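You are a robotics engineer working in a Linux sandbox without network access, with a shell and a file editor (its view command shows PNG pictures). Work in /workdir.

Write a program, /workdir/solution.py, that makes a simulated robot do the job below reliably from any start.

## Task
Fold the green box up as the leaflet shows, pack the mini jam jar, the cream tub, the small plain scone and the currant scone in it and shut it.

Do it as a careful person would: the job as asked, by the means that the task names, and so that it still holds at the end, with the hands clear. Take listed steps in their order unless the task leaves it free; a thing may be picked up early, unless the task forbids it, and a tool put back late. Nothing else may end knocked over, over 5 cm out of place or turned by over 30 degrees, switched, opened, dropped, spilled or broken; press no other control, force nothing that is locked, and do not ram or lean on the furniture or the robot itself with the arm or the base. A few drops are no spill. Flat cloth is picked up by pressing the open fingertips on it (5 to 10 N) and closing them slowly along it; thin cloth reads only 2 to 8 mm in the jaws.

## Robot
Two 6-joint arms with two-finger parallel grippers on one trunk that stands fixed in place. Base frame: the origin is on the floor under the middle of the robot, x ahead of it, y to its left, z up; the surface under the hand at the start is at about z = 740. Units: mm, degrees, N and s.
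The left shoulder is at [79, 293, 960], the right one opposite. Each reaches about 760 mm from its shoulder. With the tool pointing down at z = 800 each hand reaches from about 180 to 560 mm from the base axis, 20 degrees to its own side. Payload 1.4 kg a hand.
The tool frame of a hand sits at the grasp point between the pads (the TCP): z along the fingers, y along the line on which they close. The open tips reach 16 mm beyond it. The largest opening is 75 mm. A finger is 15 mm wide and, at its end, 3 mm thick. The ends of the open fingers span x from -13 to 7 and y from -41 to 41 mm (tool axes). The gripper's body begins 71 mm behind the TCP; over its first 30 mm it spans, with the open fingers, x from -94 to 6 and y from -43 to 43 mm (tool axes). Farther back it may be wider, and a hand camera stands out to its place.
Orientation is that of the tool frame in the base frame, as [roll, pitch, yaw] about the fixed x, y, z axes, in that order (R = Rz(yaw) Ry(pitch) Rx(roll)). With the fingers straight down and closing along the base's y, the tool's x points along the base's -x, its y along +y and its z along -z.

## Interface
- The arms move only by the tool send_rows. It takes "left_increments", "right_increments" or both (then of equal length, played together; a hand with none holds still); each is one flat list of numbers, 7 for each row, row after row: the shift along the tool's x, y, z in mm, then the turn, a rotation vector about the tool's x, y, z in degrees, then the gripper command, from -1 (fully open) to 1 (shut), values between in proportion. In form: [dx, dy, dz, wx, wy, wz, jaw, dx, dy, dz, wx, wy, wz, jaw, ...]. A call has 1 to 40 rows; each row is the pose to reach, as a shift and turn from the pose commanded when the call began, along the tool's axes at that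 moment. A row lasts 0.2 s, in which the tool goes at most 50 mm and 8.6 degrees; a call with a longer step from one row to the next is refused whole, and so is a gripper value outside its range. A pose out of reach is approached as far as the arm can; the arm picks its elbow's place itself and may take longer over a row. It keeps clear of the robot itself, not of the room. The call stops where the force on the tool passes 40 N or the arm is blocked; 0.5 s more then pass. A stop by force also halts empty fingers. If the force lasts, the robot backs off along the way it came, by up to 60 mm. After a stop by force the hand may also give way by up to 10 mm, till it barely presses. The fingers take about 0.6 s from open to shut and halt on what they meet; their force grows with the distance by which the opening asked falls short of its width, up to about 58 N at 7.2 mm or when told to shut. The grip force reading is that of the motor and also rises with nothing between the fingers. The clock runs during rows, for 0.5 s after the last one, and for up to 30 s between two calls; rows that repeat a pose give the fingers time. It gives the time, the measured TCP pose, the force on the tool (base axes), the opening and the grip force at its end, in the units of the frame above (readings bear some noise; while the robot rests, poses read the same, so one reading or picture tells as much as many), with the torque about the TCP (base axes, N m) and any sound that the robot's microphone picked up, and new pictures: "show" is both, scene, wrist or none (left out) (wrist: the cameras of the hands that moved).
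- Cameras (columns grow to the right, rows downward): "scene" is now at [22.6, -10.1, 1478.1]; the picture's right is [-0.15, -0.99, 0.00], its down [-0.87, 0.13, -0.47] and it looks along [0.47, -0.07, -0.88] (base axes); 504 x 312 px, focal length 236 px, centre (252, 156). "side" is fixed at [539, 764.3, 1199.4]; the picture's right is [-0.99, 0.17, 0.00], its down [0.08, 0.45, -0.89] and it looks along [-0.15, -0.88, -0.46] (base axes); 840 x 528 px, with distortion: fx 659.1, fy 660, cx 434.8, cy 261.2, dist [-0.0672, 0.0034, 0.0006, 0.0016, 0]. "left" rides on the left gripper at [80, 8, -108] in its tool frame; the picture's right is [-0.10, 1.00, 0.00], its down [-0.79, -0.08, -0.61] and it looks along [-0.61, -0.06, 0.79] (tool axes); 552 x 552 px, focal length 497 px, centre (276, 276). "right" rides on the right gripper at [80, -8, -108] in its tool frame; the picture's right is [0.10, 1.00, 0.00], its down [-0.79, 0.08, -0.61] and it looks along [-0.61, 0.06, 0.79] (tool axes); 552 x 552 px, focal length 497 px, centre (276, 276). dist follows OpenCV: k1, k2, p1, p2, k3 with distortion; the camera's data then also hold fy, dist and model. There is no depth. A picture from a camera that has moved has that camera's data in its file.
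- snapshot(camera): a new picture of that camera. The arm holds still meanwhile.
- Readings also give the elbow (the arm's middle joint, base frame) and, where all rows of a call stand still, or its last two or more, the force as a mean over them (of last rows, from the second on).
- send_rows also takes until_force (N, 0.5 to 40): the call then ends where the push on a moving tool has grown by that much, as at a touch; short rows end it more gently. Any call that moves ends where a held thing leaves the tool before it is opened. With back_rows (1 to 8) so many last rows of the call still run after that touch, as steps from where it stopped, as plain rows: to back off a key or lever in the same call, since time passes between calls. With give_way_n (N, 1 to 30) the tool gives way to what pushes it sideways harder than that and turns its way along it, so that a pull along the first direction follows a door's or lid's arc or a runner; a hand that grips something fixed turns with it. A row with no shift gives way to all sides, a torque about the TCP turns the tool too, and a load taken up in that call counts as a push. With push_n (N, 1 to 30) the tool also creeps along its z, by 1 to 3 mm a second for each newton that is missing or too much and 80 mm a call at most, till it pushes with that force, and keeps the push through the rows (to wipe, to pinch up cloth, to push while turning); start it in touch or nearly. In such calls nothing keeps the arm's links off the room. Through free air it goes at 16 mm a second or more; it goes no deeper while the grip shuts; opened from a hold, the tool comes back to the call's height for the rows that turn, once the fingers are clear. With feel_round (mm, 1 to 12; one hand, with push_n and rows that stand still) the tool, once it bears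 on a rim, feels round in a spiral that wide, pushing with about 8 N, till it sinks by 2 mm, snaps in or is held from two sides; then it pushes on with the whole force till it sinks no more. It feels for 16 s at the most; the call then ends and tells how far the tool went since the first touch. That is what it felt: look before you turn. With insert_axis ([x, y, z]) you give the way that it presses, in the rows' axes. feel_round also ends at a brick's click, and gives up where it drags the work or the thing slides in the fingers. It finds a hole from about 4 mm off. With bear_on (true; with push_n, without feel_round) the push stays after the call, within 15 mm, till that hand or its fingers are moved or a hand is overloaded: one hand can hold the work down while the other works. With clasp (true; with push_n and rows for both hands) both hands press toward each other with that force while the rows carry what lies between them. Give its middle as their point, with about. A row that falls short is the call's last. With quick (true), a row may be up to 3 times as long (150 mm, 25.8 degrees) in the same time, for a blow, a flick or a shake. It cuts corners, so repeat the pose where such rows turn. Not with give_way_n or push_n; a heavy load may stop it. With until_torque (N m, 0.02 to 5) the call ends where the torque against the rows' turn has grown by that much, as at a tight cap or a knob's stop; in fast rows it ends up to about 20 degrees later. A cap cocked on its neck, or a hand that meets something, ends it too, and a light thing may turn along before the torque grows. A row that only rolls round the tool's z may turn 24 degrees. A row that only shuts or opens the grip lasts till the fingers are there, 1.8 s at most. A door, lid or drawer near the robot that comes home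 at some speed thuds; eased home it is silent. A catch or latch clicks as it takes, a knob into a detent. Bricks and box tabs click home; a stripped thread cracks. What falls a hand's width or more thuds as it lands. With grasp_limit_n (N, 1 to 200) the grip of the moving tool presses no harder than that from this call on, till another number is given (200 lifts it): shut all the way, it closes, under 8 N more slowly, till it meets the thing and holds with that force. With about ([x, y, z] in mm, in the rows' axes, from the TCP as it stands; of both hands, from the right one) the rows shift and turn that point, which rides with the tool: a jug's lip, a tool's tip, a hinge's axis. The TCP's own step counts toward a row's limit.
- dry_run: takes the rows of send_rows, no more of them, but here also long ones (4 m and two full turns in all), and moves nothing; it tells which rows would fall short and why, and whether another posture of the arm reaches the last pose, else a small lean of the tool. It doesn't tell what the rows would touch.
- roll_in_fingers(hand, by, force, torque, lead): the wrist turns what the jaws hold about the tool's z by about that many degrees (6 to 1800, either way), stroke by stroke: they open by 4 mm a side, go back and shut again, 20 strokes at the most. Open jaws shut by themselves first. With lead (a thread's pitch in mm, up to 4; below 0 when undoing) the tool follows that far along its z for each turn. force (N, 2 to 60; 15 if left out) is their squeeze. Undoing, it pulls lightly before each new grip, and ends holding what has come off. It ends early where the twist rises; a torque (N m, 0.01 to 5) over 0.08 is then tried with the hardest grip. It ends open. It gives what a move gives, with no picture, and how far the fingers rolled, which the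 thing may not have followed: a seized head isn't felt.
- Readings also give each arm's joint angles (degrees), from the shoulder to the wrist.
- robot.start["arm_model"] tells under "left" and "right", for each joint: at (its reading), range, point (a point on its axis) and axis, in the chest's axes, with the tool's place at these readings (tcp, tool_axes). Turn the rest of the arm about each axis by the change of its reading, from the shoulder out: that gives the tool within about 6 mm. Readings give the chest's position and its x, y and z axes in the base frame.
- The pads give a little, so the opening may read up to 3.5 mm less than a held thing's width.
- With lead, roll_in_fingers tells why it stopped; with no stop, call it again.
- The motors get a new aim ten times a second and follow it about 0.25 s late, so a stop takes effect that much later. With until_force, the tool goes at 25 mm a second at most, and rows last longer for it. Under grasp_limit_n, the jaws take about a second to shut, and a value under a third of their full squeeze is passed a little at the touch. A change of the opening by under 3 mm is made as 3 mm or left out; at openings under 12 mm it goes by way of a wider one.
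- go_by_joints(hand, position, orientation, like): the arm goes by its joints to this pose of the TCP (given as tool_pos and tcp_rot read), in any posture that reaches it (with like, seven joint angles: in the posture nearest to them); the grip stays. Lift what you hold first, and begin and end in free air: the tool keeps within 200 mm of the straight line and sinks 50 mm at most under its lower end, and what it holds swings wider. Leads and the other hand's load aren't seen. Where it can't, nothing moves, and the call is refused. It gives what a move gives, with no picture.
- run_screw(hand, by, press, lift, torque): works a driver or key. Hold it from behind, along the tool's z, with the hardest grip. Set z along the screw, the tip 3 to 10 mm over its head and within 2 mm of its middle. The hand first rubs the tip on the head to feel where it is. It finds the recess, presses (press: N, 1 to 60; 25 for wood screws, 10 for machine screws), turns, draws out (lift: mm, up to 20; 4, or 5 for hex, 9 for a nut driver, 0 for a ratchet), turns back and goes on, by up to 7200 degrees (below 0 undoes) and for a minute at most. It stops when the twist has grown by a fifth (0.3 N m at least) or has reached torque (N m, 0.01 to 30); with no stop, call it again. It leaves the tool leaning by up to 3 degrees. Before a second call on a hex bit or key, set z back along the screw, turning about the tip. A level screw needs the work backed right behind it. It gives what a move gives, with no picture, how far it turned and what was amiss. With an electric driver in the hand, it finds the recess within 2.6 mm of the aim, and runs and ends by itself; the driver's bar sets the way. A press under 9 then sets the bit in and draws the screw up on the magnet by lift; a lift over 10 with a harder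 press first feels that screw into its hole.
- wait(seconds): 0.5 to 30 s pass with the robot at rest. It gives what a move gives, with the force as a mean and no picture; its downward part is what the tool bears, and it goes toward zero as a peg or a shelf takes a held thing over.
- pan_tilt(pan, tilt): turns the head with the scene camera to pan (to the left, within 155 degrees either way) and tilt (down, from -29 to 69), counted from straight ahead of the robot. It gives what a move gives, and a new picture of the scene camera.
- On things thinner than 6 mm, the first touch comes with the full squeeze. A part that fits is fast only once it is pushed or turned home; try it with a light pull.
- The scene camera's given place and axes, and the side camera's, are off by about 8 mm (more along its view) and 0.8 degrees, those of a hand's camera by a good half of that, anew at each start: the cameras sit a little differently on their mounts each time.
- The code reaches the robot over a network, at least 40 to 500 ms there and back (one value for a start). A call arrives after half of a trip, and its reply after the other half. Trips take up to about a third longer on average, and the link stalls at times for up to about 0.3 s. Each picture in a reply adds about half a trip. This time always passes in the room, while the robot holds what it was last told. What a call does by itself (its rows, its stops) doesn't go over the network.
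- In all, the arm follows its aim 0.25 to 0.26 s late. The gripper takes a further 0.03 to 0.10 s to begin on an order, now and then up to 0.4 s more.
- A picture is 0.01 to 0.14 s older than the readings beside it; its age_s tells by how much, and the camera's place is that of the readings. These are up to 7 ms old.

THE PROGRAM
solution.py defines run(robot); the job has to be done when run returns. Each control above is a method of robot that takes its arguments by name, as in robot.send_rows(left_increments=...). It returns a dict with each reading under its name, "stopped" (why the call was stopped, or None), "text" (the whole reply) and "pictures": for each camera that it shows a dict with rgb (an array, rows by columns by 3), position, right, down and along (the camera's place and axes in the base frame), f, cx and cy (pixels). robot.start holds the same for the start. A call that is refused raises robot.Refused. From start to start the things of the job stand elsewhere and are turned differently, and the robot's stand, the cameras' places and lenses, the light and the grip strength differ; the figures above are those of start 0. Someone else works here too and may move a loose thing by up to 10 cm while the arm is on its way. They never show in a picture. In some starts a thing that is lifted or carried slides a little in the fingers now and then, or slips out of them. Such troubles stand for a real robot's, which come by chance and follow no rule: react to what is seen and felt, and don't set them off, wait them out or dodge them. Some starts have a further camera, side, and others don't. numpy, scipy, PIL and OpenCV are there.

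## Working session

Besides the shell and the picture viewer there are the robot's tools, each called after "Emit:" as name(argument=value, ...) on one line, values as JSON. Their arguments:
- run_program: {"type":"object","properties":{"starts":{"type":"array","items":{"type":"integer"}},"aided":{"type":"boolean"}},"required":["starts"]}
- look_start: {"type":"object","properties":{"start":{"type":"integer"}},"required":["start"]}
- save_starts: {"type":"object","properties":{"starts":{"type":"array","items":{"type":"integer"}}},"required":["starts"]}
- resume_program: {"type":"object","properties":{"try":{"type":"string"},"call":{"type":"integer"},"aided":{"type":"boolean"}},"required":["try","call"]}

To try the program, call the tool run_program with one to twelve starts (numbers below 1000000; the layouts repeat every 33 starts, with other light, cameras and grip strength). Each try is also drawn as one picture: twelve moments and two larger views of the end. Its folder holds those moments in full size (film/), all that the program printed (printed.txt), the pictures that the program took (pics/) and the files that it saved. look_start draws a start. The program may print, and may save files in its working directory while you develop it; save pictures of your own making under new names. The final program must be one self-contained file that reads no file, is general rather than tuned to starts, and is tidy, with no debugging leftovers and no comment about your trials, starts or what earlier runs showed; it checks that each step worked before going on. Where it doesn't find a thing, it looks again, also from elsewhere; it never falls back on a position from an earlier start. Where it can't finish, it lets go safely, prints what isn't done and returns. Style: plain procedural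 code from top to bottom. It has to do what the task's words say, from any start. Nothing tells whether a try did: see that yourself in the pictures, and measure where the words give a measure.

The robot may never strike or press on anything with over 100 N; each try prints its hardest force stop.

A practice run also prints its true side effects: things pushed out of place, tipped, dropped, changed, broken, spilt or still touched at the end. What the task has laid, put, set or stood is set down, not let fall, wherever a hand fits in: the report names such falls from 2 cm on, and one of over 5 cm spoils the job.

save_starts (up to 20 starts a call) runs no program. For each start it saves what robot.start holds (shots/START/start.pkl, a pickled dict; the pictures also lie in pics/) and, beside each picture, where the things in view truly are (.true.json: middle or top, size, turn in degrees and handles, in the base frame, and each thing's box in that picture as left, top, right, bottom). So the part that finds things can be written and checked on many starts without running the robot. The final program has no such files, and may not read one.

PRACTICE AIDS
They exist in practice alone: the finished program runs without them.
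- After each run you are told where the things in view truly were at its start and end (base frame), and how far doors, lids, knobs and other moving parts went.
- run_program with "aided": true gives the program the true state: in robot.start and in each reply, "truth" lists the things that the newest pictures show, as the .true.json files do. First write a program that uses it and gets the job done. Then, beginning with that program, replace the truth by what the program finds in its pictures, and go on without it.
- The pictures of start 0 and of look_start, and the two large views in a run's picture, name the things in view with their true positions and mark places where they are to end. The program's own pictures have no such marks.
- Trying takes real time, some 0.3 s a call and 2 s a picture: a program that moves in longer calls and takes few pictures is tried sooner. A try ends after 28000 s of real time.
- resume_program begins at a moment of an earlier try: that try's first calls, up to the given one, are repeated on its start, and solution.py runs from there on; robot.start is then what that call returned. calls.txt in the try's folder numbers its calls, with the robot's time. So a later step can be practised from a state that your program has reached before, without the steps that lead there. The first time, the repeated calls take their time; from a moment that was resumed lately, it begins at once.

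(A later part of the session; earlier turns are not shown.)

```bash
cd /workdir && ls && wc -l src/*.py && cat src/f_carry.py
```

```text
baseline_097.py
dev
exp
pics
runs
shots
solution.py
src
src_097
start0
tools
view
    55 src/a_base.py
   243 src/b_model.py
   267 src/c_move.py
   251 src/d_see.py
   128 src/e_find.py
   494 src/f_carry.py
   517 src/g_fold.py
   289 src/h_shut.py
  2244 total
# ---------------------------------------------------------------- going about and looking

HEAD_TILT, HEAD_PANS = 58, (0, 18, -18)


def eased(hand, p):
    """The pose, leant toward the hand's shoulder as far as its reach asks."""
    way = S.arm[hand].links[0][:2] - p[:2]
    for extra in range(0, 60, 5):
        leant = p.copy()
        leant[4:6] += extra * way / np.linalg.norm(way)
        if reaches(hand, leant, margin=6):
            return leant
    return p


def route(hand, p, height):
    """Poses that lead up to a height, across, and down to a pose."""
    start, end = (changed(q, z=max(q[2], height)) for q in (here(hand), p))
    count = int(np.linalg.norm(end[:3] - start[:3]) / 80) + 2
    return [eased(hand, q) for q in np.linspace(start, end, count)] + [p]


def travel(hand, p, height=175):
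    """Go to a pose by way of a height, and once more, higher up, if something is in the way."""
    for extra in (0, 60):
        went = move(hand, *route(hand, p, height + extra), step=40, spin=7, again=False)
        if went or np.linalg.norm(tip(hand) - p[:3]) < 20:
            return
    raise Failed(f"the {hand} hand's way is barred")


def rest_pose(hand):
    return pose(SIDE[hand] * 415, 280, 280, 0, (0, -30), 75)


def rest(*hands):
    """Take hands out of the head camera's view of the table."""
    hands = [hand for hand in hands or HANDS if np.linalg.norm((here(hand) - rest_pose(hand))[:3]) > 30]
    if hands:
        move_both({hand: route(hand, rest_pose(hand), 175) for hand in hands}, step=40, spin=7, again=False)
    for hand in hands:
        if S.arm[hand].unsure:
            travel(hand, rest_pose(hand))
            jump(hand, rest_pose(hand))


def viewpoint(hand, target, height, yaw, lean=(0, 0), sight=(-78, 0, 124)):
    """A pose, with the fingertips at a height, from which a hand's camera sees a point."""
    way, best = S.arm[hand].links[0][:2] - target[:2], None
    for extra in range(0, 55, 5):
        p = pose(*target, yaw, lean + extra * way / np.linalg.norm(way), 75)
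        axes = tool_pose(p)[1]
        ray = axes @ sight
        eye = target + ray * (height - target[2] + (axes @ (78, 0, -124))[2]) / ray[2]
        p[:3] = eye + axes @ (-78, 0, 124)
        joints, margin = joints_for(hand, p)
        if ray[2] < -30 and margin > 7:
            best = p
            if joints[2] > 50:
                break
    return best


def head_shot(pan):
    """A picture by the head camera, which is turned aside for it if a pan is given."""
    if pan:
        call("pan_tilt", pan=pan, tilt=HEAD_TILT)
    shot = take("scene")
    if pan:
        call("pan_tilt", pan=0, tilt=HEAD_TILT)
    return shot


def look_from(hand, point, height, yaw, lean):
    """Correct the estimate by a hand's look at a point of the blank. The yaw is for the right hand.
    Returns whether the picture fitted."""
    s = SIDE[hand]
    p = viewpoint(hand, on_box(pose(*point))[:3], height, s * yaw, np.multiply(lean, (s, 1)))
    if p is None:
        return False
    travel(hand, p, max(130, height))
    shot = take(hand)
    if not S.arm[hand].mounted:
        fit_fingertips(shot)
    return fit_box(shot)


def locate_blank():
    """Find the flat blank with the head camera."""
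    rest()
    for pan in HEAD_PANS:
        shot = head_shot(pan)
        score, box = find_blank(shot)
        if score > 0.5:
            expect(BOX, box, [8, 8, 2], afresh=True)
            fit_box(shot)
            S.x[BOX.stop - 1] = wrap(S.x[BOX][2])
            compare()  #DEV
            return shot
    raise Failed("the flat box is not to be seen")


def calibrate():
    """Learn the arms' errors from pictures of the flat blank in several postures."""
    views = ((0, 20, 150, 0, (0, 0)), (60, -25, 110, 70, (0, 0)), (110, 15, 100, 0, (20, -10)),
             (0, -35, 90, 100, (0, -15)), (80, 105, 100, -30, (10, -25)))
    for hand, s in SIDE.items():
        for _ in range(3):
            locate_blank()
            seen = [look_from(hand, (*turned((s * x, y), -S.x[BOX][2]) + (0, 45), 0), height, yaw, lean)
                    for x, y, height, yaw, lean in views]
            compare()  #DEV
            if sum(seen) > 1:
                break
        else:
            raise Failed(f"the {hand} hand's camera does not find the box")


# ---------------------------------------------------------------- picking and placing

TIPS_UP = 12
# The force of the grip for each kind of thing. The jaws pass it by some newtons, and a scone dents at 7.
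GRIPS = {"jar": 20, "tub": 10, "scone": 2}


def square(middle, half, cell):
    steps = np.arange(-half, half + cell, cell)
    return middle + np.stack(np.meshgrid(steps, steps), -1)


def spot_all(shot, places, names):
    """Note where the named things stand. Returns the names of those that did not show plainly."""
    missing = []
    for kind in KINDS:
        wanted = [name for name in names if THINGS[name] == kind]
        before = [S.things[name] for name in wanted if name in S.things]
        others = [S.things[name] for name in S.things if THINGS[name] == kind and name not in wanted]
        found = spot_things(shot, kind, places, 0.44, before) if wanted else []
        found = [p for p in found if all(np.linalg.norm(p - q) > 35 for q in others)][:len(wanted)]
        while found:
            name, k = min(((name, k) for name in wanted for k in range(len(found))),
                          key=lambda pair: np.linalg.norm(S.things.get(pair[0], 0) - found[pair[1]]))
            S.things[name] = found.pop(k)
            wanted.remove(name)
        missing += wanted
    log("spotted", {n: S.things[n].round() for n in names if n not in missing}, missing)  #DEV
    return missing


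def search_view(hand, place):
    """A pose from which a hand's camera looks down on a place from high above everything, if there is one."""
    out = place - S.arm[hand].links[0][:2]
    p = viewpoint(hand, np.r_[place, 30], 265, np.degrees(np.arctan2(-out[0], out[1])), sight=(-45, 0, 124))
    return p if p is not None and crowding(hand, p, None) < 1 else None


def find_things(names):
    """Find things with the head camera. The hands' cameras look for those that do not show: where they
    last were, where the head sees something like them, and then all over the table."""
    rest()
    shot = take("scene")
    missing = spot_all(shot, TABLE, names)
    hints = [S.things[name] for name in missing if name in S.things]
    hints += [p for name in missing for p in spot_things(shot, THINGS[name], TABLE, 0.15)
              if all(np.linalg.norm(p - q) > 35 for q in S.things.values())]
    for place in hints + [np.array([x, y]) for x in (-520, -320, -110, 110, 320, 480) for y in (280, 440, 600)]:
        hand = "left" if place[0] < 0 else "right"
        view = search_view(hand, place) if missing else None
        if view is not None:
            rest(OTHER[hand])
            travel(hand, view, 280)
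            missing = spot_all(take(hand), square(place, 240, 3), missing)
    if missing:
        raise Failed(f"the {missing[0]} is not to be seen")
    rest()


def spot_closely(hand, name):
    """Where a thing stands by a hand's camera, if that is near where it is thought to be."""
    found = spot_things(take(hand), THINGS[name], square(S.things[name], 135, 1.5), 0.3, shyness=0.3)
    others = [S.things[other] for other in S.things if other != name]
    found = [p for p in found if abs(p - S.things[name]).max() < 60
             and all(np.linalg.norm(p - q) > 25 for q in others)]
    log("close", name, [p - S.things[name] for p in found], found)  #DEV
    return found[0] if found else None


def still_there(hand, name):
    """Whether a hand's camera sees a thing just where it was."""
    places = square(S.things[name], 105, 1.5)
    fit, away = thing_scores(take(hand), THINGS[name], places)[0], np.linalg.norm(places - S.things[name], axis=2)
    log("there", name, round(fit[away < 5].max(), 2), round(fit[away < 30].max(), 2))  #DEV
    return fit[away < 5].max() > 0.66 * max(fit[away < 30].max(), 0.45)


def grasp_pose(place, yaw, lean, gap=75, z=TIPS_UP):
    """Jaws round an upright thing, the hand leaning toward its camera, which stays off the table."""
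    ahead = turned((0, np.interp(lean, (0, 21, 47, 51), (-4.6, 0, 5.8, 1))), yaw)
    return pose(*place + ahead, z + 2.2 * max(lean - 47, 0), yaw, turned((0, -lean), yaw), gap)


def crowding(hand, p, name):
    """By how many mm a hand in a pose comes too near to anything but the named thing."""
    joints, margin = joints_for(hand, p)
    if margin < 5 or not reaches(hand, changed(p, (0, 0, 50))):
        return np.inf
    spheres = body_spheres(hand, joints, p[6])
    centres, radii = spheres[:-7, :3], spheres[:-7, 3]
    if platform_room(spheres) < 12 or (spheres[:, 0] + spheres[:, 3]).max() > S.table_end - 15:
        return np.inf
    gaps = [np.hypot(np.maximum(room(S.air_room, centres), 0), np.maximum(centres[:, 2] - 145, 0)) - 12]
    gaps += [np.hypot(np.maximum(np.linalg.norm(centres[:, :2] - place, axis=1) - 26, 0),
                      np.maximum(centres[:, 2] - 42, 0)) - 6
             for other, place in S.things.items() if other != name]
    if crease("back") > 45:
        local = np.c_[turned(spheres[:, :2] - S.x[BOX][:2], -S.x[BOX][2]), spheres[:, 2]]
        for middle, half in (((0, 0, 0), (110, 65, 70)), ((0, 65, 0), (150, 8, 250))):
            gaps.append(np.linalg.norm(np.maximum(abs(local - middle) - half, 0), axis=1) - 8)
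    return sum(max((spheres[:len(gap), 3] - gap).max(), 0) for gap in gaps)


def best_grasp(name, place, hands, leans, tried=()):
    """Cost, hand, yaw and lean of the best way to hold a thing at a place. Yaws tried in vain cost more."""
    options = []
    for hand in hands:
        out = place - S.arm[hand].links[0][:2]
        for twist in (0, 20, -20, 45, -45, 70, -70, 90, -90):
            yaw = np.degrees(np.arctan2(-out[0], out[1])) + twist
            cost = abs(twist) / 20 + np.linalg.norm(out) / 200 + 2 * sum(abs(yaw - other) < 30 for other in tried)
            options += [(cost + crowding(hand, grasp_pose(place, yaw, lean), name) + abs(lean - 22) / 15
                         + 4 * max(lean - 47, 0), hand, yaw, lean) for lean in leans]
    return min(options)


def holds(hand):
    return 22 < S.reply[hand + "_finger_gap"] < 66


def set_jaws(hand, gap, **options):
    move(hand, *[changed(here(hand), gap=gap)] * 6, **options)


def bring(hand, *poses, step=22):
    """Take the held thing through poses. Returns whether it is still in the jaws."""
    if holds(hand):
        move(hand, *[changed(p, gap=0) for p in poses], step=step, spin=5)
    return holds(hand)


def grip(hand, name, p):
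    """Go down round a thing and lift it. Returns whether it came along."""
    move(hand, p, step=12)
    if tip(hand)[2] < p[2] + 8:
        set_jaws(hand, 0, grasp_limit_n=GRIPS[THINGS[name]])
        state(hand, f"closed {name} {S.reply[hand + '_grasp_force']}")  #DEV
        if bring(hand, changed(p, z=58), step=12):
            S.held = hand, name, p
            return True
    set_jaws(hand, 75, grasp_limit_n=200)
    return False


def pick(name, hands, leans):
    """Take a thing up, looking for it anew if it has gone. Returns the hand and its lean, or None
    if these hands and leans do not get at it."""
    tried = []
    for attempt in range(8):
        cost, hand, yaw, lean = best_grasp(name, S.things[name], hands, leans, tried)
        log("grasp", name, round(cost, 1), hand, round(yaw), lean)  #DEV
        if np.isinf(cost):
            return None
        rest(OTHER[hand])
        view = viewpoint(hand, np.r_[S.things[name], 30], 150, yaw, sight=(-45, 0, 124))
        travel(hand, grasp_pose(S.things[name], yaw, lean, z=62) if view is None else view)
        place = spot_closely(hand, name)
        if place is not None:
            S.things[name], p = place, grasp_pose(place, yaw, lean)
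            if crowding(hand, p, name) > cost + 5:
                continue
            travel(hand, changed(p, z=58), 100)
            if (attempt > 3 or still_there(hand, name)) and grip(hand, name, p):
                return hand, lean
        tried.append(yaw)
        find_things([name])
    raise Failed(f"the {name} could not be picked up")


def carry(hand, name, p):
    """Carry the held thing to above a pose, no higher than need be."""
    for height in (66, 100, 160):
        poses = route(hand, changed(p, z=height), height)
        if all(crowding(hand, changed(q, gap=50), name) < 8 for q in poses[1:-2]):
            break
    return bring(hand, *poses)


def set_down(hand, name, *poses):
    """Lower the held thing through poses and open the jaws. Returns whether it came along."""
    bring(hand, *poses[:-1], changed(poses[-1], 12 * Z), step=12)
    arrived = bring(hand, changed(poses[-1], -Z), step=4)
    state(hand, f"put {name} {S.reply[hand + '_grasp_force']}")  #DEV
    set_jaws(hand, 2 * KINDS[THINGS[name]][0] + 10, grasp_limit_n=200)
    S.held = None
    move(hand, eased(hand, changed(here(hand), z=max(here(hand)[2], 60))), step=20)
    return arrived


# ---------------------------------------------------------------- making room

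OUTLINE = EDGE_POINT[EDGE_CUT][::3, :2]
# Where leaning grippers come low while they fold: half width, and from and to in y.
WORK_ZONES = ((395, -100, 110), (330, -175, 215), (200, -260, 500))
# For each stage of the folding: whether the lid still lies low, the box's best and least distance
# from the robot, the turns that it may have, and the discs about it (x, y, radius) that have to be free.
STAGES = {
    "sides": (False, 388, 378, [0], ((-315, 20, 90), (315, 20, 90), (147, 110, 10), (87, 130, 10), (0, 130, 10))),
    "left ears": (True, 388, 388, [0], ((-270, 110, 45),)),
    "first ear": (True, 400, 320, [0, -10, -20], ((200, 145, 20), (250, 155, 20), (320, 135, 15))),
    "front wall": (True, 400, 395, [0], ()),
}


def blank_crowding(box, margin):
    """How badly the flat blank fits at a place."""
    points = turned(OUTLINE, box[2]) + box[:2]
    return (np.sum(np.maximum(margin - room(S.air_room, points), 0) ** 2)
            + np.sum(np.maximum(PLATFORM_Y - points[:, 1], 0) ** 2))


def choose_sites():
    """A place for each stage of the folding. They differ only as far as a cramped table asks."""
    S.sites, last = {}, 0
    for stage, (lid_low, best, nearest, turns, discs) in STAGES.items():
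        def cost(site):
            lack = [max(radius - room(S.air_room, site[:2] + turned(spot, site[2])), 0) for *spot, radius in discs]
            return (lid_low * blank_crowding(site, 28) + 8 * np.sum(np.square(lack))
                    + 0.1 * (site[0] - last) ** 2 + 0.5 * (site[1] - best) ** 2 + 60 * abs(site[2]))

        S.sites[stage] = min((np.array([x, y, yaw], float) for x in range(-240, 101, 5)
                              for y in range(best, nearest - 1, -5) for yaw in turns), key=cost)
        last = S.sites[stage][0]


def next_stage(box, site):
    """Where to drag the blank next on its way to a site."""
    def rubbing(step, margin):
        return sum(blank_crowding(box + step * share, margin) for share in (0.5, 1, (1, 1, 0.5), (0.6, 0.6, 1)))

    way = np.r_[site[:2] - box[:2], wrap(site[2] - box[2])]
    stages = max(np.linalg.norm(way[:2]) / 60, abs(way[2]) / 16)
    if stages < 0.35 or stages < 1 and rubbing(way, 15) < 30:
        return box + way
    way /= max(np.ceil(stages), 2)
    shifts = [np.array([x, y, 0]) for x in range(-48, 49, 12) for y in range(-48, 49, 12)]
    return box + way + min(shifts, key=lambda shift: shift @ shift + rubbing(way + shift, 32))


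def in_the_way(site, margin):
    """The cells of the table's map that the blank crosses on its way to a site or that the folding needs."""
    box, cells = S.x[BOX], on_blank(TABLE, S.x[BOX], margin + 30)
    for _ in range(14):
        box = next_stage(box, site)
        cells |= on_blank(TABLE, box, margin + 35)
    for stage, (lid_low, *_) in STAGES.items():
        x, y = turned(TABLE - S.sites[stage][:2], -S.sites[stage][2]).transpose(2, 0, 1)
        for half, near, far in WORK_ZONES[lid_low:]:
            cells |= (abs(x) < half + margin) & (y > near - margin) & (y < far + margin)
    return cells


def parking_place(name, tolls, hand, lean):
    """Cost, place and pose of the best place to which a hand with this lean can bring a thing."""
    places = TABLE[::3, ::3].reshape(-1, 2)
    costs = np.linalg.norm(places - S.things[name], axis=1) / 20 + tolls[::3, ::3].ravel()
    costs += 5 * np.maximum(50 - room(S.floor_room, places), 0) + np.maximum(100 - room(S.air_room, places), 0)
    span = np.linalg.norm(places - S.arm[hand].links[0][:2], axis=1)
    costs += np.maximum(span - 455 - 4.5 * lean, 0) + np.maximum(span - 540, 0) / 10
    costs += np.maximum(340 - places[:, 1], 0) + 2 * np.maximum(abs(places[:, 0]) - 550, 0)
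    for other in S.things.keys() - {name}:
        costs += 3 * np.maximum(110 - np.linalg.norm(places - S.things[other], axis=1), 0)
    best = np.inf, None, None
    for k in np.argsort(costs)[:240:6]:
        if costs[k] < best[0] - 4:
            cost, _, yaw, _ = best_grasp(name, places[k], [hand], [lean])
            if cost + costs[k] < best[0]:
                best = cost + costs[k], places[k], grasp_pose(places[k], yaw, lean)
    return best


def park(name, tolls):
    """Move a thing to a better place. The tolls tell how bad each cell of the table's map is."""
    for _ in range(5):
        grasps = [best_grasp(name, S.things[name], [hand], [lean])
                  for hand in HANDS for lean in (5, 14, 22, 32, 42, 47, 51)]
        plans = [(cost, hand, lean, *parking_place(name, tolls, hand, lean))
                 for cost, hand, _, lean in grasps if cost < min(grasps)[0] + 12]
        _, hand, lean, cost, place, p = min(plans, key=lambda plan: plan[0] + plan[3], default=[None] * 6)
        if place is None:
            raise Failed(f"the {name} cannot be moved out of the way")
        if pick(name, [hand], [lean]):
            log("park", name, place, np.round(cost), lean)  #DEV
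            carry(hand, name, p)
            if set_down(hand, name, p):
                S.things[name] = place
                return
            find_things([name])
    raise Failed(f"the {name} could not be moved")


def clear_site(site):
    """Move the things that are in the way of the folding. If there is no room on a thing's own side,
    it goes to the middle, and from there with the other hand."""
    for _ in range(10):
        find_things(THINGS)
        needed = in_the_way(site, 0)
        names = [name for name in THINGS if room(1.0 * needed, S.things[name]) > 0.5]
        if not names:
            return
        name = min(names, key=lambda n: best_grasp(n, S.things[n], HANDS, (22, 42))[0])
        middle = (abs(TABLE[..., 0]) < 20) & (abs(S.things[name][0]) > 80)
        park(name, np.where(middle, 20, 1000 * in_the_way(site, 18)))
    raise Failed("there is no room to fold the box")


def stroke(hand, a, b):
    """Poses at either end of a pressing fingertip's way between two points, or None where it has no room."""
    s = SIDE[hand]
    for yaw, out, ahead in ((0, 25, 0), (0, 20, -25), (90, 0, -25), (90, 0, 15)):
        ends = [eased(hand, pose(*q, 3, s * yaw, (s * out, ahead))) for q in (a, b)]
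        if all(q[1] > S.table_front + 25 and crowding(hand, q, None) < 12
               and platform_room(hand_spheres(hand, changed(q, (0, -25, -35)))) > 10 for q in ends):
            return ends
    return None


def drag(goal):
    """Slide the blank with a pressing fingertip of each hand. It follows them only in part, and turns
    with them only if they are far apart."""
    box = S.x[BOX].copy()
    first, last = box - 0.2 * (goal - box), box + (goal - box) * (1.05, 1.05, 1.4)
    ways = [[turned(spot, q[2]) + q[:2] for q in (first, last)]
            for spot in ((-165, 0), (165, 0), (0, 195), (0, -65), (-60, 70), (60, 70))]
    pairs = [(left, right) for left in ways for right in ways if min(right[k][0] - left[k][0] for k in (0, 1)) > 60]
    for left, right in sorted(pairs, key=lambda pair: -np.linalg.norm(pair[0][0] - pair[1][0])):
        pair = {"left": stroke("left", *left), "right": stroke("right", *right)}
        if all(pair.values()) and all(hands_apart(a, b) > 15 for a, b in zip(*pair.values())):
            break
    else:
        raise Failed("the hands do not reach the flat box")
    log("pair", [q[0][:6].round() for q in pair.values()])  #DEV
    move_both({hand: route(hand, changed(a, z=12), 120) for hand, (a, b) in pair.items()}, step=35, spin=7)
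    move_both({hand: [a, changed(a, push=-7 * Z)] for hand, (a, b) in pair.items()}, step=8)
    pull = {hand: 3.5 * (b - a)[:3] / max(np.linalg.norm((b - a)[:3]), 10) - 7 * Z for hand, (a, b) in pair.items()}
    count = int(max(np.linalg.norm((b - a)[:3]) for a, b in pair.values()) / 9) + 2
    move_both({hand: [changed(q, push=pull[hand]) for q in np.linspace(a, b, count)] + [changed(b, push=-7 * Z)]
               for hand, (a, b) in pair.items()}, step=12)
    move_both({hand: [b, changed(b, z=40)] for hand, (a, b) in pair.items()}, step=15)
    log("dragged", box, "->", goal)  #DEV


def bring_blank(site):
    """Drag the blank to the site, with its lid away from the robot."""
    for attempt in range(22):
        locate_blank()
        slack = 1 + attempt // 8
        if np.linalg.norm(S.x[BOX][:2] - site[:2]) < 9 * slack and abs(S.x[BOX][2] - site[2]) < 3 * slack:
            return
        clear_site(site)
        drag(next_stage(S.x[BOX], site))
    raise Failed("the flat box could not be slid into place")


def get_ready():
    """Look round, learn the arms' errors, and lay the blank out with room about it."""
    for hand in HANDS:
        jump(hand, rest_pose(hand))
    call("pan_tilt", pan=0, tilt=HEAD_TILT)
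    calibrate()
    shot = locate_blank()
    spot_all(shot, TABLE, THINGS)
    map_room(shot)
    find_things(THINGS)
    map_room(shot)
    choose_sites()
    site = S.sites["first ear"]
    log("site", S.sites)  #DEV
    save("cal")  #DEV
    bring_blank(site)
    calibrate()
    bring_blank(site)
    clear_site(site)
```

```bash
cd /workdir && cat src/a_base.py src/c_move.py && cat exp/e22.py
```

```text
"""Fold the flat mailer box, pack the four cream-tea things in it and shut it.

Lengths are in mm and angles in degrees. The work is done in the table frame: x to the robot's
right, y ahead of it, z up from the table top. The box frame has its origin in the middle of the
box's floor, x toward its right side wall and y toward its lid.
"""
import re
from types import SimpleNamespace

import cv2
import numpy as np
from scipy import ndimage
from scipy.optimize import lsq_linear
from scipy.spatial.transform import Rotation

HANDS = ("left", "right")
SIDE = {"left": -1, "right": 1}
OTHER = {"left": "right", "right": "left"}
TABLE_AXES = np.array([[0.0, -1, 0], [1, 0, 0], [0, 0, 1]])
TABLE_ORIGIN = np.array([0.0, 0, 740])
X, Y, Z = np.eye(3)

S = SimpleNamespace()


class Failed(Exception):
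    """A step could not be done."""


def turn(vector):
    """Rotation matrix of a rotation vector."""
    return cv2.Rodrigues(np.radians(np.array(vector, float)))[0]


def turn_vector(matrix):
    return Rotation.from_matrix(matrix).as_rotvec(degrees=True)


def turned(point, angle):
    """A point of the plane, turned about the origin."""
    return np.asarray(point, float) @ turn(Z * angle)[:2, :2].T


def sin(angle):
    return np.sin(np.radians(angle))


def cos(angle):
    return np.cos(np.radians(angle))


def wrap(angle):
    return (angle + 180) % 360 - 180


# ---------------------------------------------------------------- moving

def pose(x, y, z, yaw=0, lean=(0, 0), gap=0, finger=0, push=(0, 0, 0), bear=0):
    """A hand's pose. At yaw 0 its camera is toward the robot and its jaws close along x; lean tips
    its body toward x and y. The place is that of the middle between the fingertips, or with finger
    1 or -1 that of the inner edge of the fingertip that is on the right or left at yaw 0.
    push is the force in N with which that point is to bear on what it meets there, or with bear the
    point that lies so far up the fingers."""
    return np.array([x, y, z, yaw, *lean, gap, finger, *push, bear], float)


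def pose_of(point, axes, gap=0, finger=0, push=(0, 0, 0), bear=0):
    """The pose with the tool's axes as given."""
    up = -axes[:, 2]
    lean = up[:2] * np.degrees(np.arccos(min(up[2], 1))) / max(np.linalg.norm(up[:2]), 1e-9)
    level = turn([lean[1], -lean[0], 0]) @ axes
    yaw = np.degrees(np.arctan2(level[0, 0], -level[1, 0]))
    return pose(*point, yaw, lean, gap, finger, push, bear)


def changed(p, shift=(0, 0, 0), z=None, gap=None, push=(0, 0, 0)):
    p = p.copy()
    p[:3] += shift
    p[8:11] = push
    p[2], p[6] = p[2] if z is None else z, p[6] if gap is None else gap
    return p


def on_box(p):
    """A pose given in the box frame, in the table frame."""
    x, y, yaw = S.x[BOX]
    return np.r_[turned(p[:2], yaw) + (x, y), p[2], p[3] + yaw, turned(p[4:6], yaw), p[6:8],
                 turned(p[8:10], yaw), p[10:]]


def to_box(point):
    return np.r_[turned(point[:2] - S.x[BOX][:2], -S.x[BOX][2]), point[2:3]]


def tip_offset(p):
    return np.array([2, -p[7] * p[6] / 2, 16])


def tool_pose(p):
    axes = turn([-p[5], p[4], 0]) @ turn(Z * p[3]) @ FINGERS_DOWN
    return p[:3] - axes @ tip_offset(p), axes


def tip(hand):
    """Where the point of the hand that its last pose named has truly got to."""
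    place, axes = true_pose(hand)
    return place + axes @ tip_offset(S.arm[hand].goal)


def joints_for(hand, p, near=None):
    if near is None:
        out = p[:2] - S.arm[hand].links[0][:2]
        heading = -SIDE[hand] * np.degrees(np.arctan2(out[0], out[1]))
        near = np.array([heading, 30, 90, 60, 90, 0.0])
        near[5] = heading - SIDE[hand] * p[3]
    return solve_joints(hand, *tool_pose(p), near, arm_errors(hand))


def nearest_joints(hand, p, near):
    """Joint angles for a pose. Where their limits do not allow it, the tool's turn gives way."""
    joints, margin = joints_for(hand, p, near)
    if margin > 3:
        return joints
    low, high = S.arm[hand].limits.T + [[3], [-3]]
    joints, axes = np.clip(near, low, high), tool_pose(p)[1]
    for _ in range(30):
        place, got_axes, points, joint_axes, _ = chain(hand, joints, arm_errors(hand))
        place = place + got_axes @ tip_offset(p)
        miss = np.r_[p[:3] - place, 0.3 * turn_vector(axes @ got_axes.T), np.zeros(6)]
        slope = np.r_[np.radians(np.cross(joint_axes, place - points)).T, 0.3 * joint_axes.T, 0.1 * np.eye(6)]
        step = lsq_linear(slope, miss, (np.maximum(low - joints, -10), np.minimum(high - joints, 10)), "bvls").x
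        joints = joints + step
        if abs(step).max() < 0.03:
            break
    note_bend(hand, p, miss)  #DEV
    if np.linalg.norm(miss[:3]) > 6:
        raise Failed(f"the {hand} hand does not reach {p[:3].round()}")
    return joints


def reaches(hand, *poses, margin=4):
    return all(joints_for(hand, p)[1] > margin for p in poses)


def hand_spheres(hand, p):
    return body_spheres(hand, joints_for(hand, p)[0], p[6])


def hands_apart(left, right):
    """How near the two arms come to each other in these poses."""
    a, b = hand_spheres("left", left), hand_spheres("right", right)
    return (np.linalg.norm(a[:, None, :3] - b[:, :3], axis=2) - a[:, 3:] - b[:, 3]).min()


def call(name, **arguments):
    reply = getattr(S.robot, name)(**arguments)
    S.calls += 1  #DEV
    note_truth(reply)  #DEV
    if "left_tool_pos" in reply:
        S.reply = reply
    return reply


def jump(hand, p):
    """Go by the joints through free air. This also fixes the pose that later rows start from."""
    arm = S.arm[hand]
    joints = joints_for(hand, p)[0]
    place, axes = chain(hand, joints)[:2]
    angles = Rotation.from_matrix(TABLE_AXES.T @ axes).as_euler("xyz", degrees=True)
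    call("go_by_joints", hand=hand, position=(TABLE_AXES.T @ place + TABLE_ORIGIN).tolist(),
         orientation=angles.tolist(), like=np.insert(joints, 2, 0).tolist())
    arm.way = np.sign(joints - arm.joints)
    arm.command, arm.joints, arm.goal, arm.unsure = (place, axes), joints, changed(p, gap=arm.goal[6]), False


def plan_rows(hand, poses, step, spin):
    """Rows along straight lines through the poses, led so as to make up for the joints' friction.
    Fast ones slow down at the end, or the soft arm would swing."""
    arm = S.arm[hand]
    here, joints, way, rows = arm.goal, arm.joints, arm.way, []
    for number, there in enumerate(poses):
        (a, a_axes), (b, b_axes) = tool_pose(here), tool_pose(there)
        swing = np.linalg.norm(turn_vector(b_axes @ a_axes.T))
        length = np.linalg.norm(b - a) + 2.5 * np.linalg.norm(there[8:11] - here[8:11])
        count = int(max(length / step, max(swing, abs(there[3] - here[3])) / spin)) + 1
        slowing = number == len(poses) - 1 and length > 30 and step > 19
        for share in 1 - np.linspace(1, 0, count * (1 + slowing) + 1)[1:] ** (1 + slowing):
            p = here + (there - here) * share
            solved = nearest_joints(hand, p, joints)
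            points, axes = chain(hand, solved, arm_errors(hand))[2:4]
            levers = p[:3] - p[11] * tool_pose(p)[1][:, 2] - points
            solved = solved + np.degrees(np.cross(axes, levers) @ p[8:11] / STIFFNESS)
            solved = np.clip(solved, arm.limits[:, 0] + 1.5, arm.limits[:, 1] - 1.5)
            way, joints = np.clip(way + (solved - joints) / 0.1, -1, 1), solved
            command = chain(hand, joints + SERVO_BIAS + (FRICTION_LAG + BACKLASH) * way)[:2]
            last = rows[-1][0] if rows else arm.command
            shift, swing = command[0] - last[0], turn_vector(command[1] @ last[1].T)
            parts = int(max(np.linalg.norm(shift) / 49, np.linalg.norm(swing) / 8.5)) + 1
            rows += [((last[0] + shift * i / parts, turn(swing * i / parts) @ last[1]), p, joints, way, number)
                     for i in range(1, parts + 1)]
        here = there
        note_room(hand, there)  #DEV
    return rows


def move_both(paths, step=30, spin=6, again=True, **options):
    """Play a path for each named hand. If a bump stops the robot, go on once more, slowly.
    Returns whether the paths were played to their ends."""
    plans = {hand: plan_rows(hand, poses, step, spin) for hand, poses in paths.items()}
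    total = max(map(len, plans.values()))
    for first in range(0, total, 40):
        arguments = {}
        for hand, rows in plans.items():
            arm, numbers = S.arm[hand], []
            place, axes = arm.command
            for k in range(first, min(first + 40, total)):
                arm.command, arm.goal, arm.joints, arm.way, _ = rows[min(k, len(rows) - 1)]
                numbers += [*(arm.command[0] - place) @ axes, *turn_vector(axes.T @ arm.command[1]),
                            np.clip(1 - arm.goal[6] / 37.5, -1, 1)]
            arguments[hand + "_increments"] = [float(n) for n in numbers]
        reply = call("send_rows", **arguments, **options)
        early = re.search(r"(stopped in|as far as the arm can:) row (\d+)", reply["text"])
        if early or reply["stopped"]:
            log("STOP", where(), reply["stopped"], [l for l in reply["text"].split("\n") if "short" in l])  #DEV
            rest_of = {}
            for hand, rows in plans.items():
                arm, row = S.arm[hand], rows[min(first + int(early[2]) if early else total, len(rows)) - 1]
                arm.command, arm.goal, arm.joints, arm.way, number = row
                arm.unsure, rest_of[hand] = True, paths[hand][number:]
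            if reply["stopped"]:
                recover(plans)
            return bool(reply["stopped"]) and again and move_both(rest_of, step / 2, spin, False, **options)
    note_move(plans)  #DEV
    return True


def recover(moving):
    """A stop makes both arms forget what they were told. A hand that held still takes up its push again."""
    goals = {hand: here(hand) for hand in HANDS}
    for hand in HANDS:
        take_stock(hand)
        S.arm[hand].unsure = True
    for hand, p in goals.items():
        if hand not in moving and p[8:11].any():
            move(hand, p, step=8, again=False)


def move(hand, *poses, **options):
    return move_both({hand: poses}, **options)


def give(hand):
    """The matrix of how many mm the point of the hand yields for each newton."""
    points, axes = chain(hand, S.arm[hand].joints)[2:4]
    levers = np.cross(axes, here(hand)[:3] - points)
    return levers.T @ (levers / STIFFNESS[:, None])


def steer(hand, poses, most=4):
    """Go through poses against a load, adding to their push what it takes to get there.
    Returns False where something holds the hand back."""
    extra = np.zeros(3)
    for p in poses:
        for _ in range(3):
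            move(hand, changed(p, push=p[8:11] + extra), step=8)
            lag = p[:3] - tip(hand)
            state(hand, (p[8:11].round(1), extra.round(1))); peek("", hand)  #DEV
            extra = np.clip(extra + 0.6 * np.linalg.solve(give(hand) + np.eye(3), lag), -most, most)
            if np.linalg.norm(lag) < 4.5:
                break
        if np.linalg.norm(lag) > 21:
            return False
    return True


def sweep(hand, pose_at, angle, end, force, most, rise=0.05, stride=13):
    """Push a panel round from one angle to another. The arm is soft, so it is told both the place
    and the push, which grows by the rise for each degree and by what the hand still lags.
    Returns the angle reached and the last push."""
    for _ in range(int((end - angle) / stride) + 6):
        goal = min(angle + stride, end)
        p, way = pose_at(goal), (pose_at(goal + 0.5) - pose_at(goal - 0.5))[:3]
        pace = np.linalg.norm(way)
        way, force = way / pace, min(force + rise * (goal - angle), most)
        if not move(hand, changed(p, push=p[8:11] + way * force), step=14):
            break
        lag = (p[:3] - tip(hand)) @ way
        log("sweep", round(goal), "lag", round(lag, 1), "force", round(force, 1), to_box(tip(hand)))  #DEV
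        angle = goal - lag / pace
        if angle > end - 3 or (goal, force) == (end, most):
            break
        force = np.clip(force + 0.7 * lag / (way @ give(hand) @ way), 0, most)
    return angle, force


def take_stock(hand):
    """Take the pose that the arm reads for the one it was last told."""
    arm = S.arm[hand]
    place, axes = true_pose(hand)
    arm.goal = pose_of(place + axes @ tip_offset(arm.goal), axes, *arm.goal[6:8])
    arm.command, arm.joints = read_pose(hand), read_joints(hand)


def here(hand):
    return S.arm[hand].goal.copy()


def set_up(robot):
    S.robot, S.reply = robot, robot.start
    S.calls = 0  #DEV
    S.x = np.zeros(SIZE)
    S.cov = np.diag(np.r_[ARM_SPREAD, ARM_SPREAD, [8] * 3, [0.8] * 3, np.zeros(SIZE - 70)] ** 2)
    S.arm = {hand: make_arm(hand) for hand in HANDS}
    S.things, S.packed, S.held = {}, [], None
    for hand, arm in S.arm.items():
        arm.goal = pose(0, 0, 0, gap=75)
        take_stock(hand)
        place, axes = read_pose(hand)
        eye, view = given_camera(S.reply["pictures"][hand])
        arm.mount = ((eye - place) @ axes, axes.T @ view)


ASK, LIMIT = 41, 3
def rd(hand): return f"{S.reply[hand+'_finger_gap']}/{S.reply[hand+'_grasp_force']}"
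def grip(hand, name, p):
    move(hand, p, step=12)
    set_jaws(hand, ASK, grasp_limit_n=LIMIT)
    OUT[:] = [rd(hand)]
    return True
OUT = []
def run(robot):
    restore(robot, '/workdir/runs/107_start683/cal.pkl')
    for h in HANDS: take_stock(h)
    S.arm['left'].goal[6] = 75
    for h in HANDS: jump(h, rest_pose(h))
    find_things(THINGS)
    spots = {'first scone': [(-250, 400), (-330, 600)], 'second scone': [(-400, 380), (-420, 560)]}
    for k in range(36):
        name = list(spots)[k % 2]
        place = np.array(spots[name][k // 2 % 2], float)
        got = pick(name, ['left'], (22, 44)[k // 4 % 2:][:1]) or pick(name, ['left'], (47,))
        hand, lean = got
        p = grasp_pose(place, best_grasp(name, place, [hand], [lean])[2], lean)
        q = here(hand)
        for r in (changed(q, z=66), changed(p, z=66), changed(q, z=66), changed(p, z=66), changed(p, z=24), changed(p, z=11)):
            ok = move(hand, changed(r, gap=ASK), step=22 if r[2] > 30 else 10, spin=5, again=False); OUT.append(rd(hand) + ('' if ok else 'STOP'))
            if S.reply[hand+'_finger_gap'] < 43 and S.reply[hand+'_grasp_force'] < 1: break
        log('RES', name[0], ' '.join(OUT))
        set_jaws(hand, 59, grasp_limit_n=200); move(hand, eased(hand, changed(here(hand), z=66)), step=20)
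        S.things[name] = place
```

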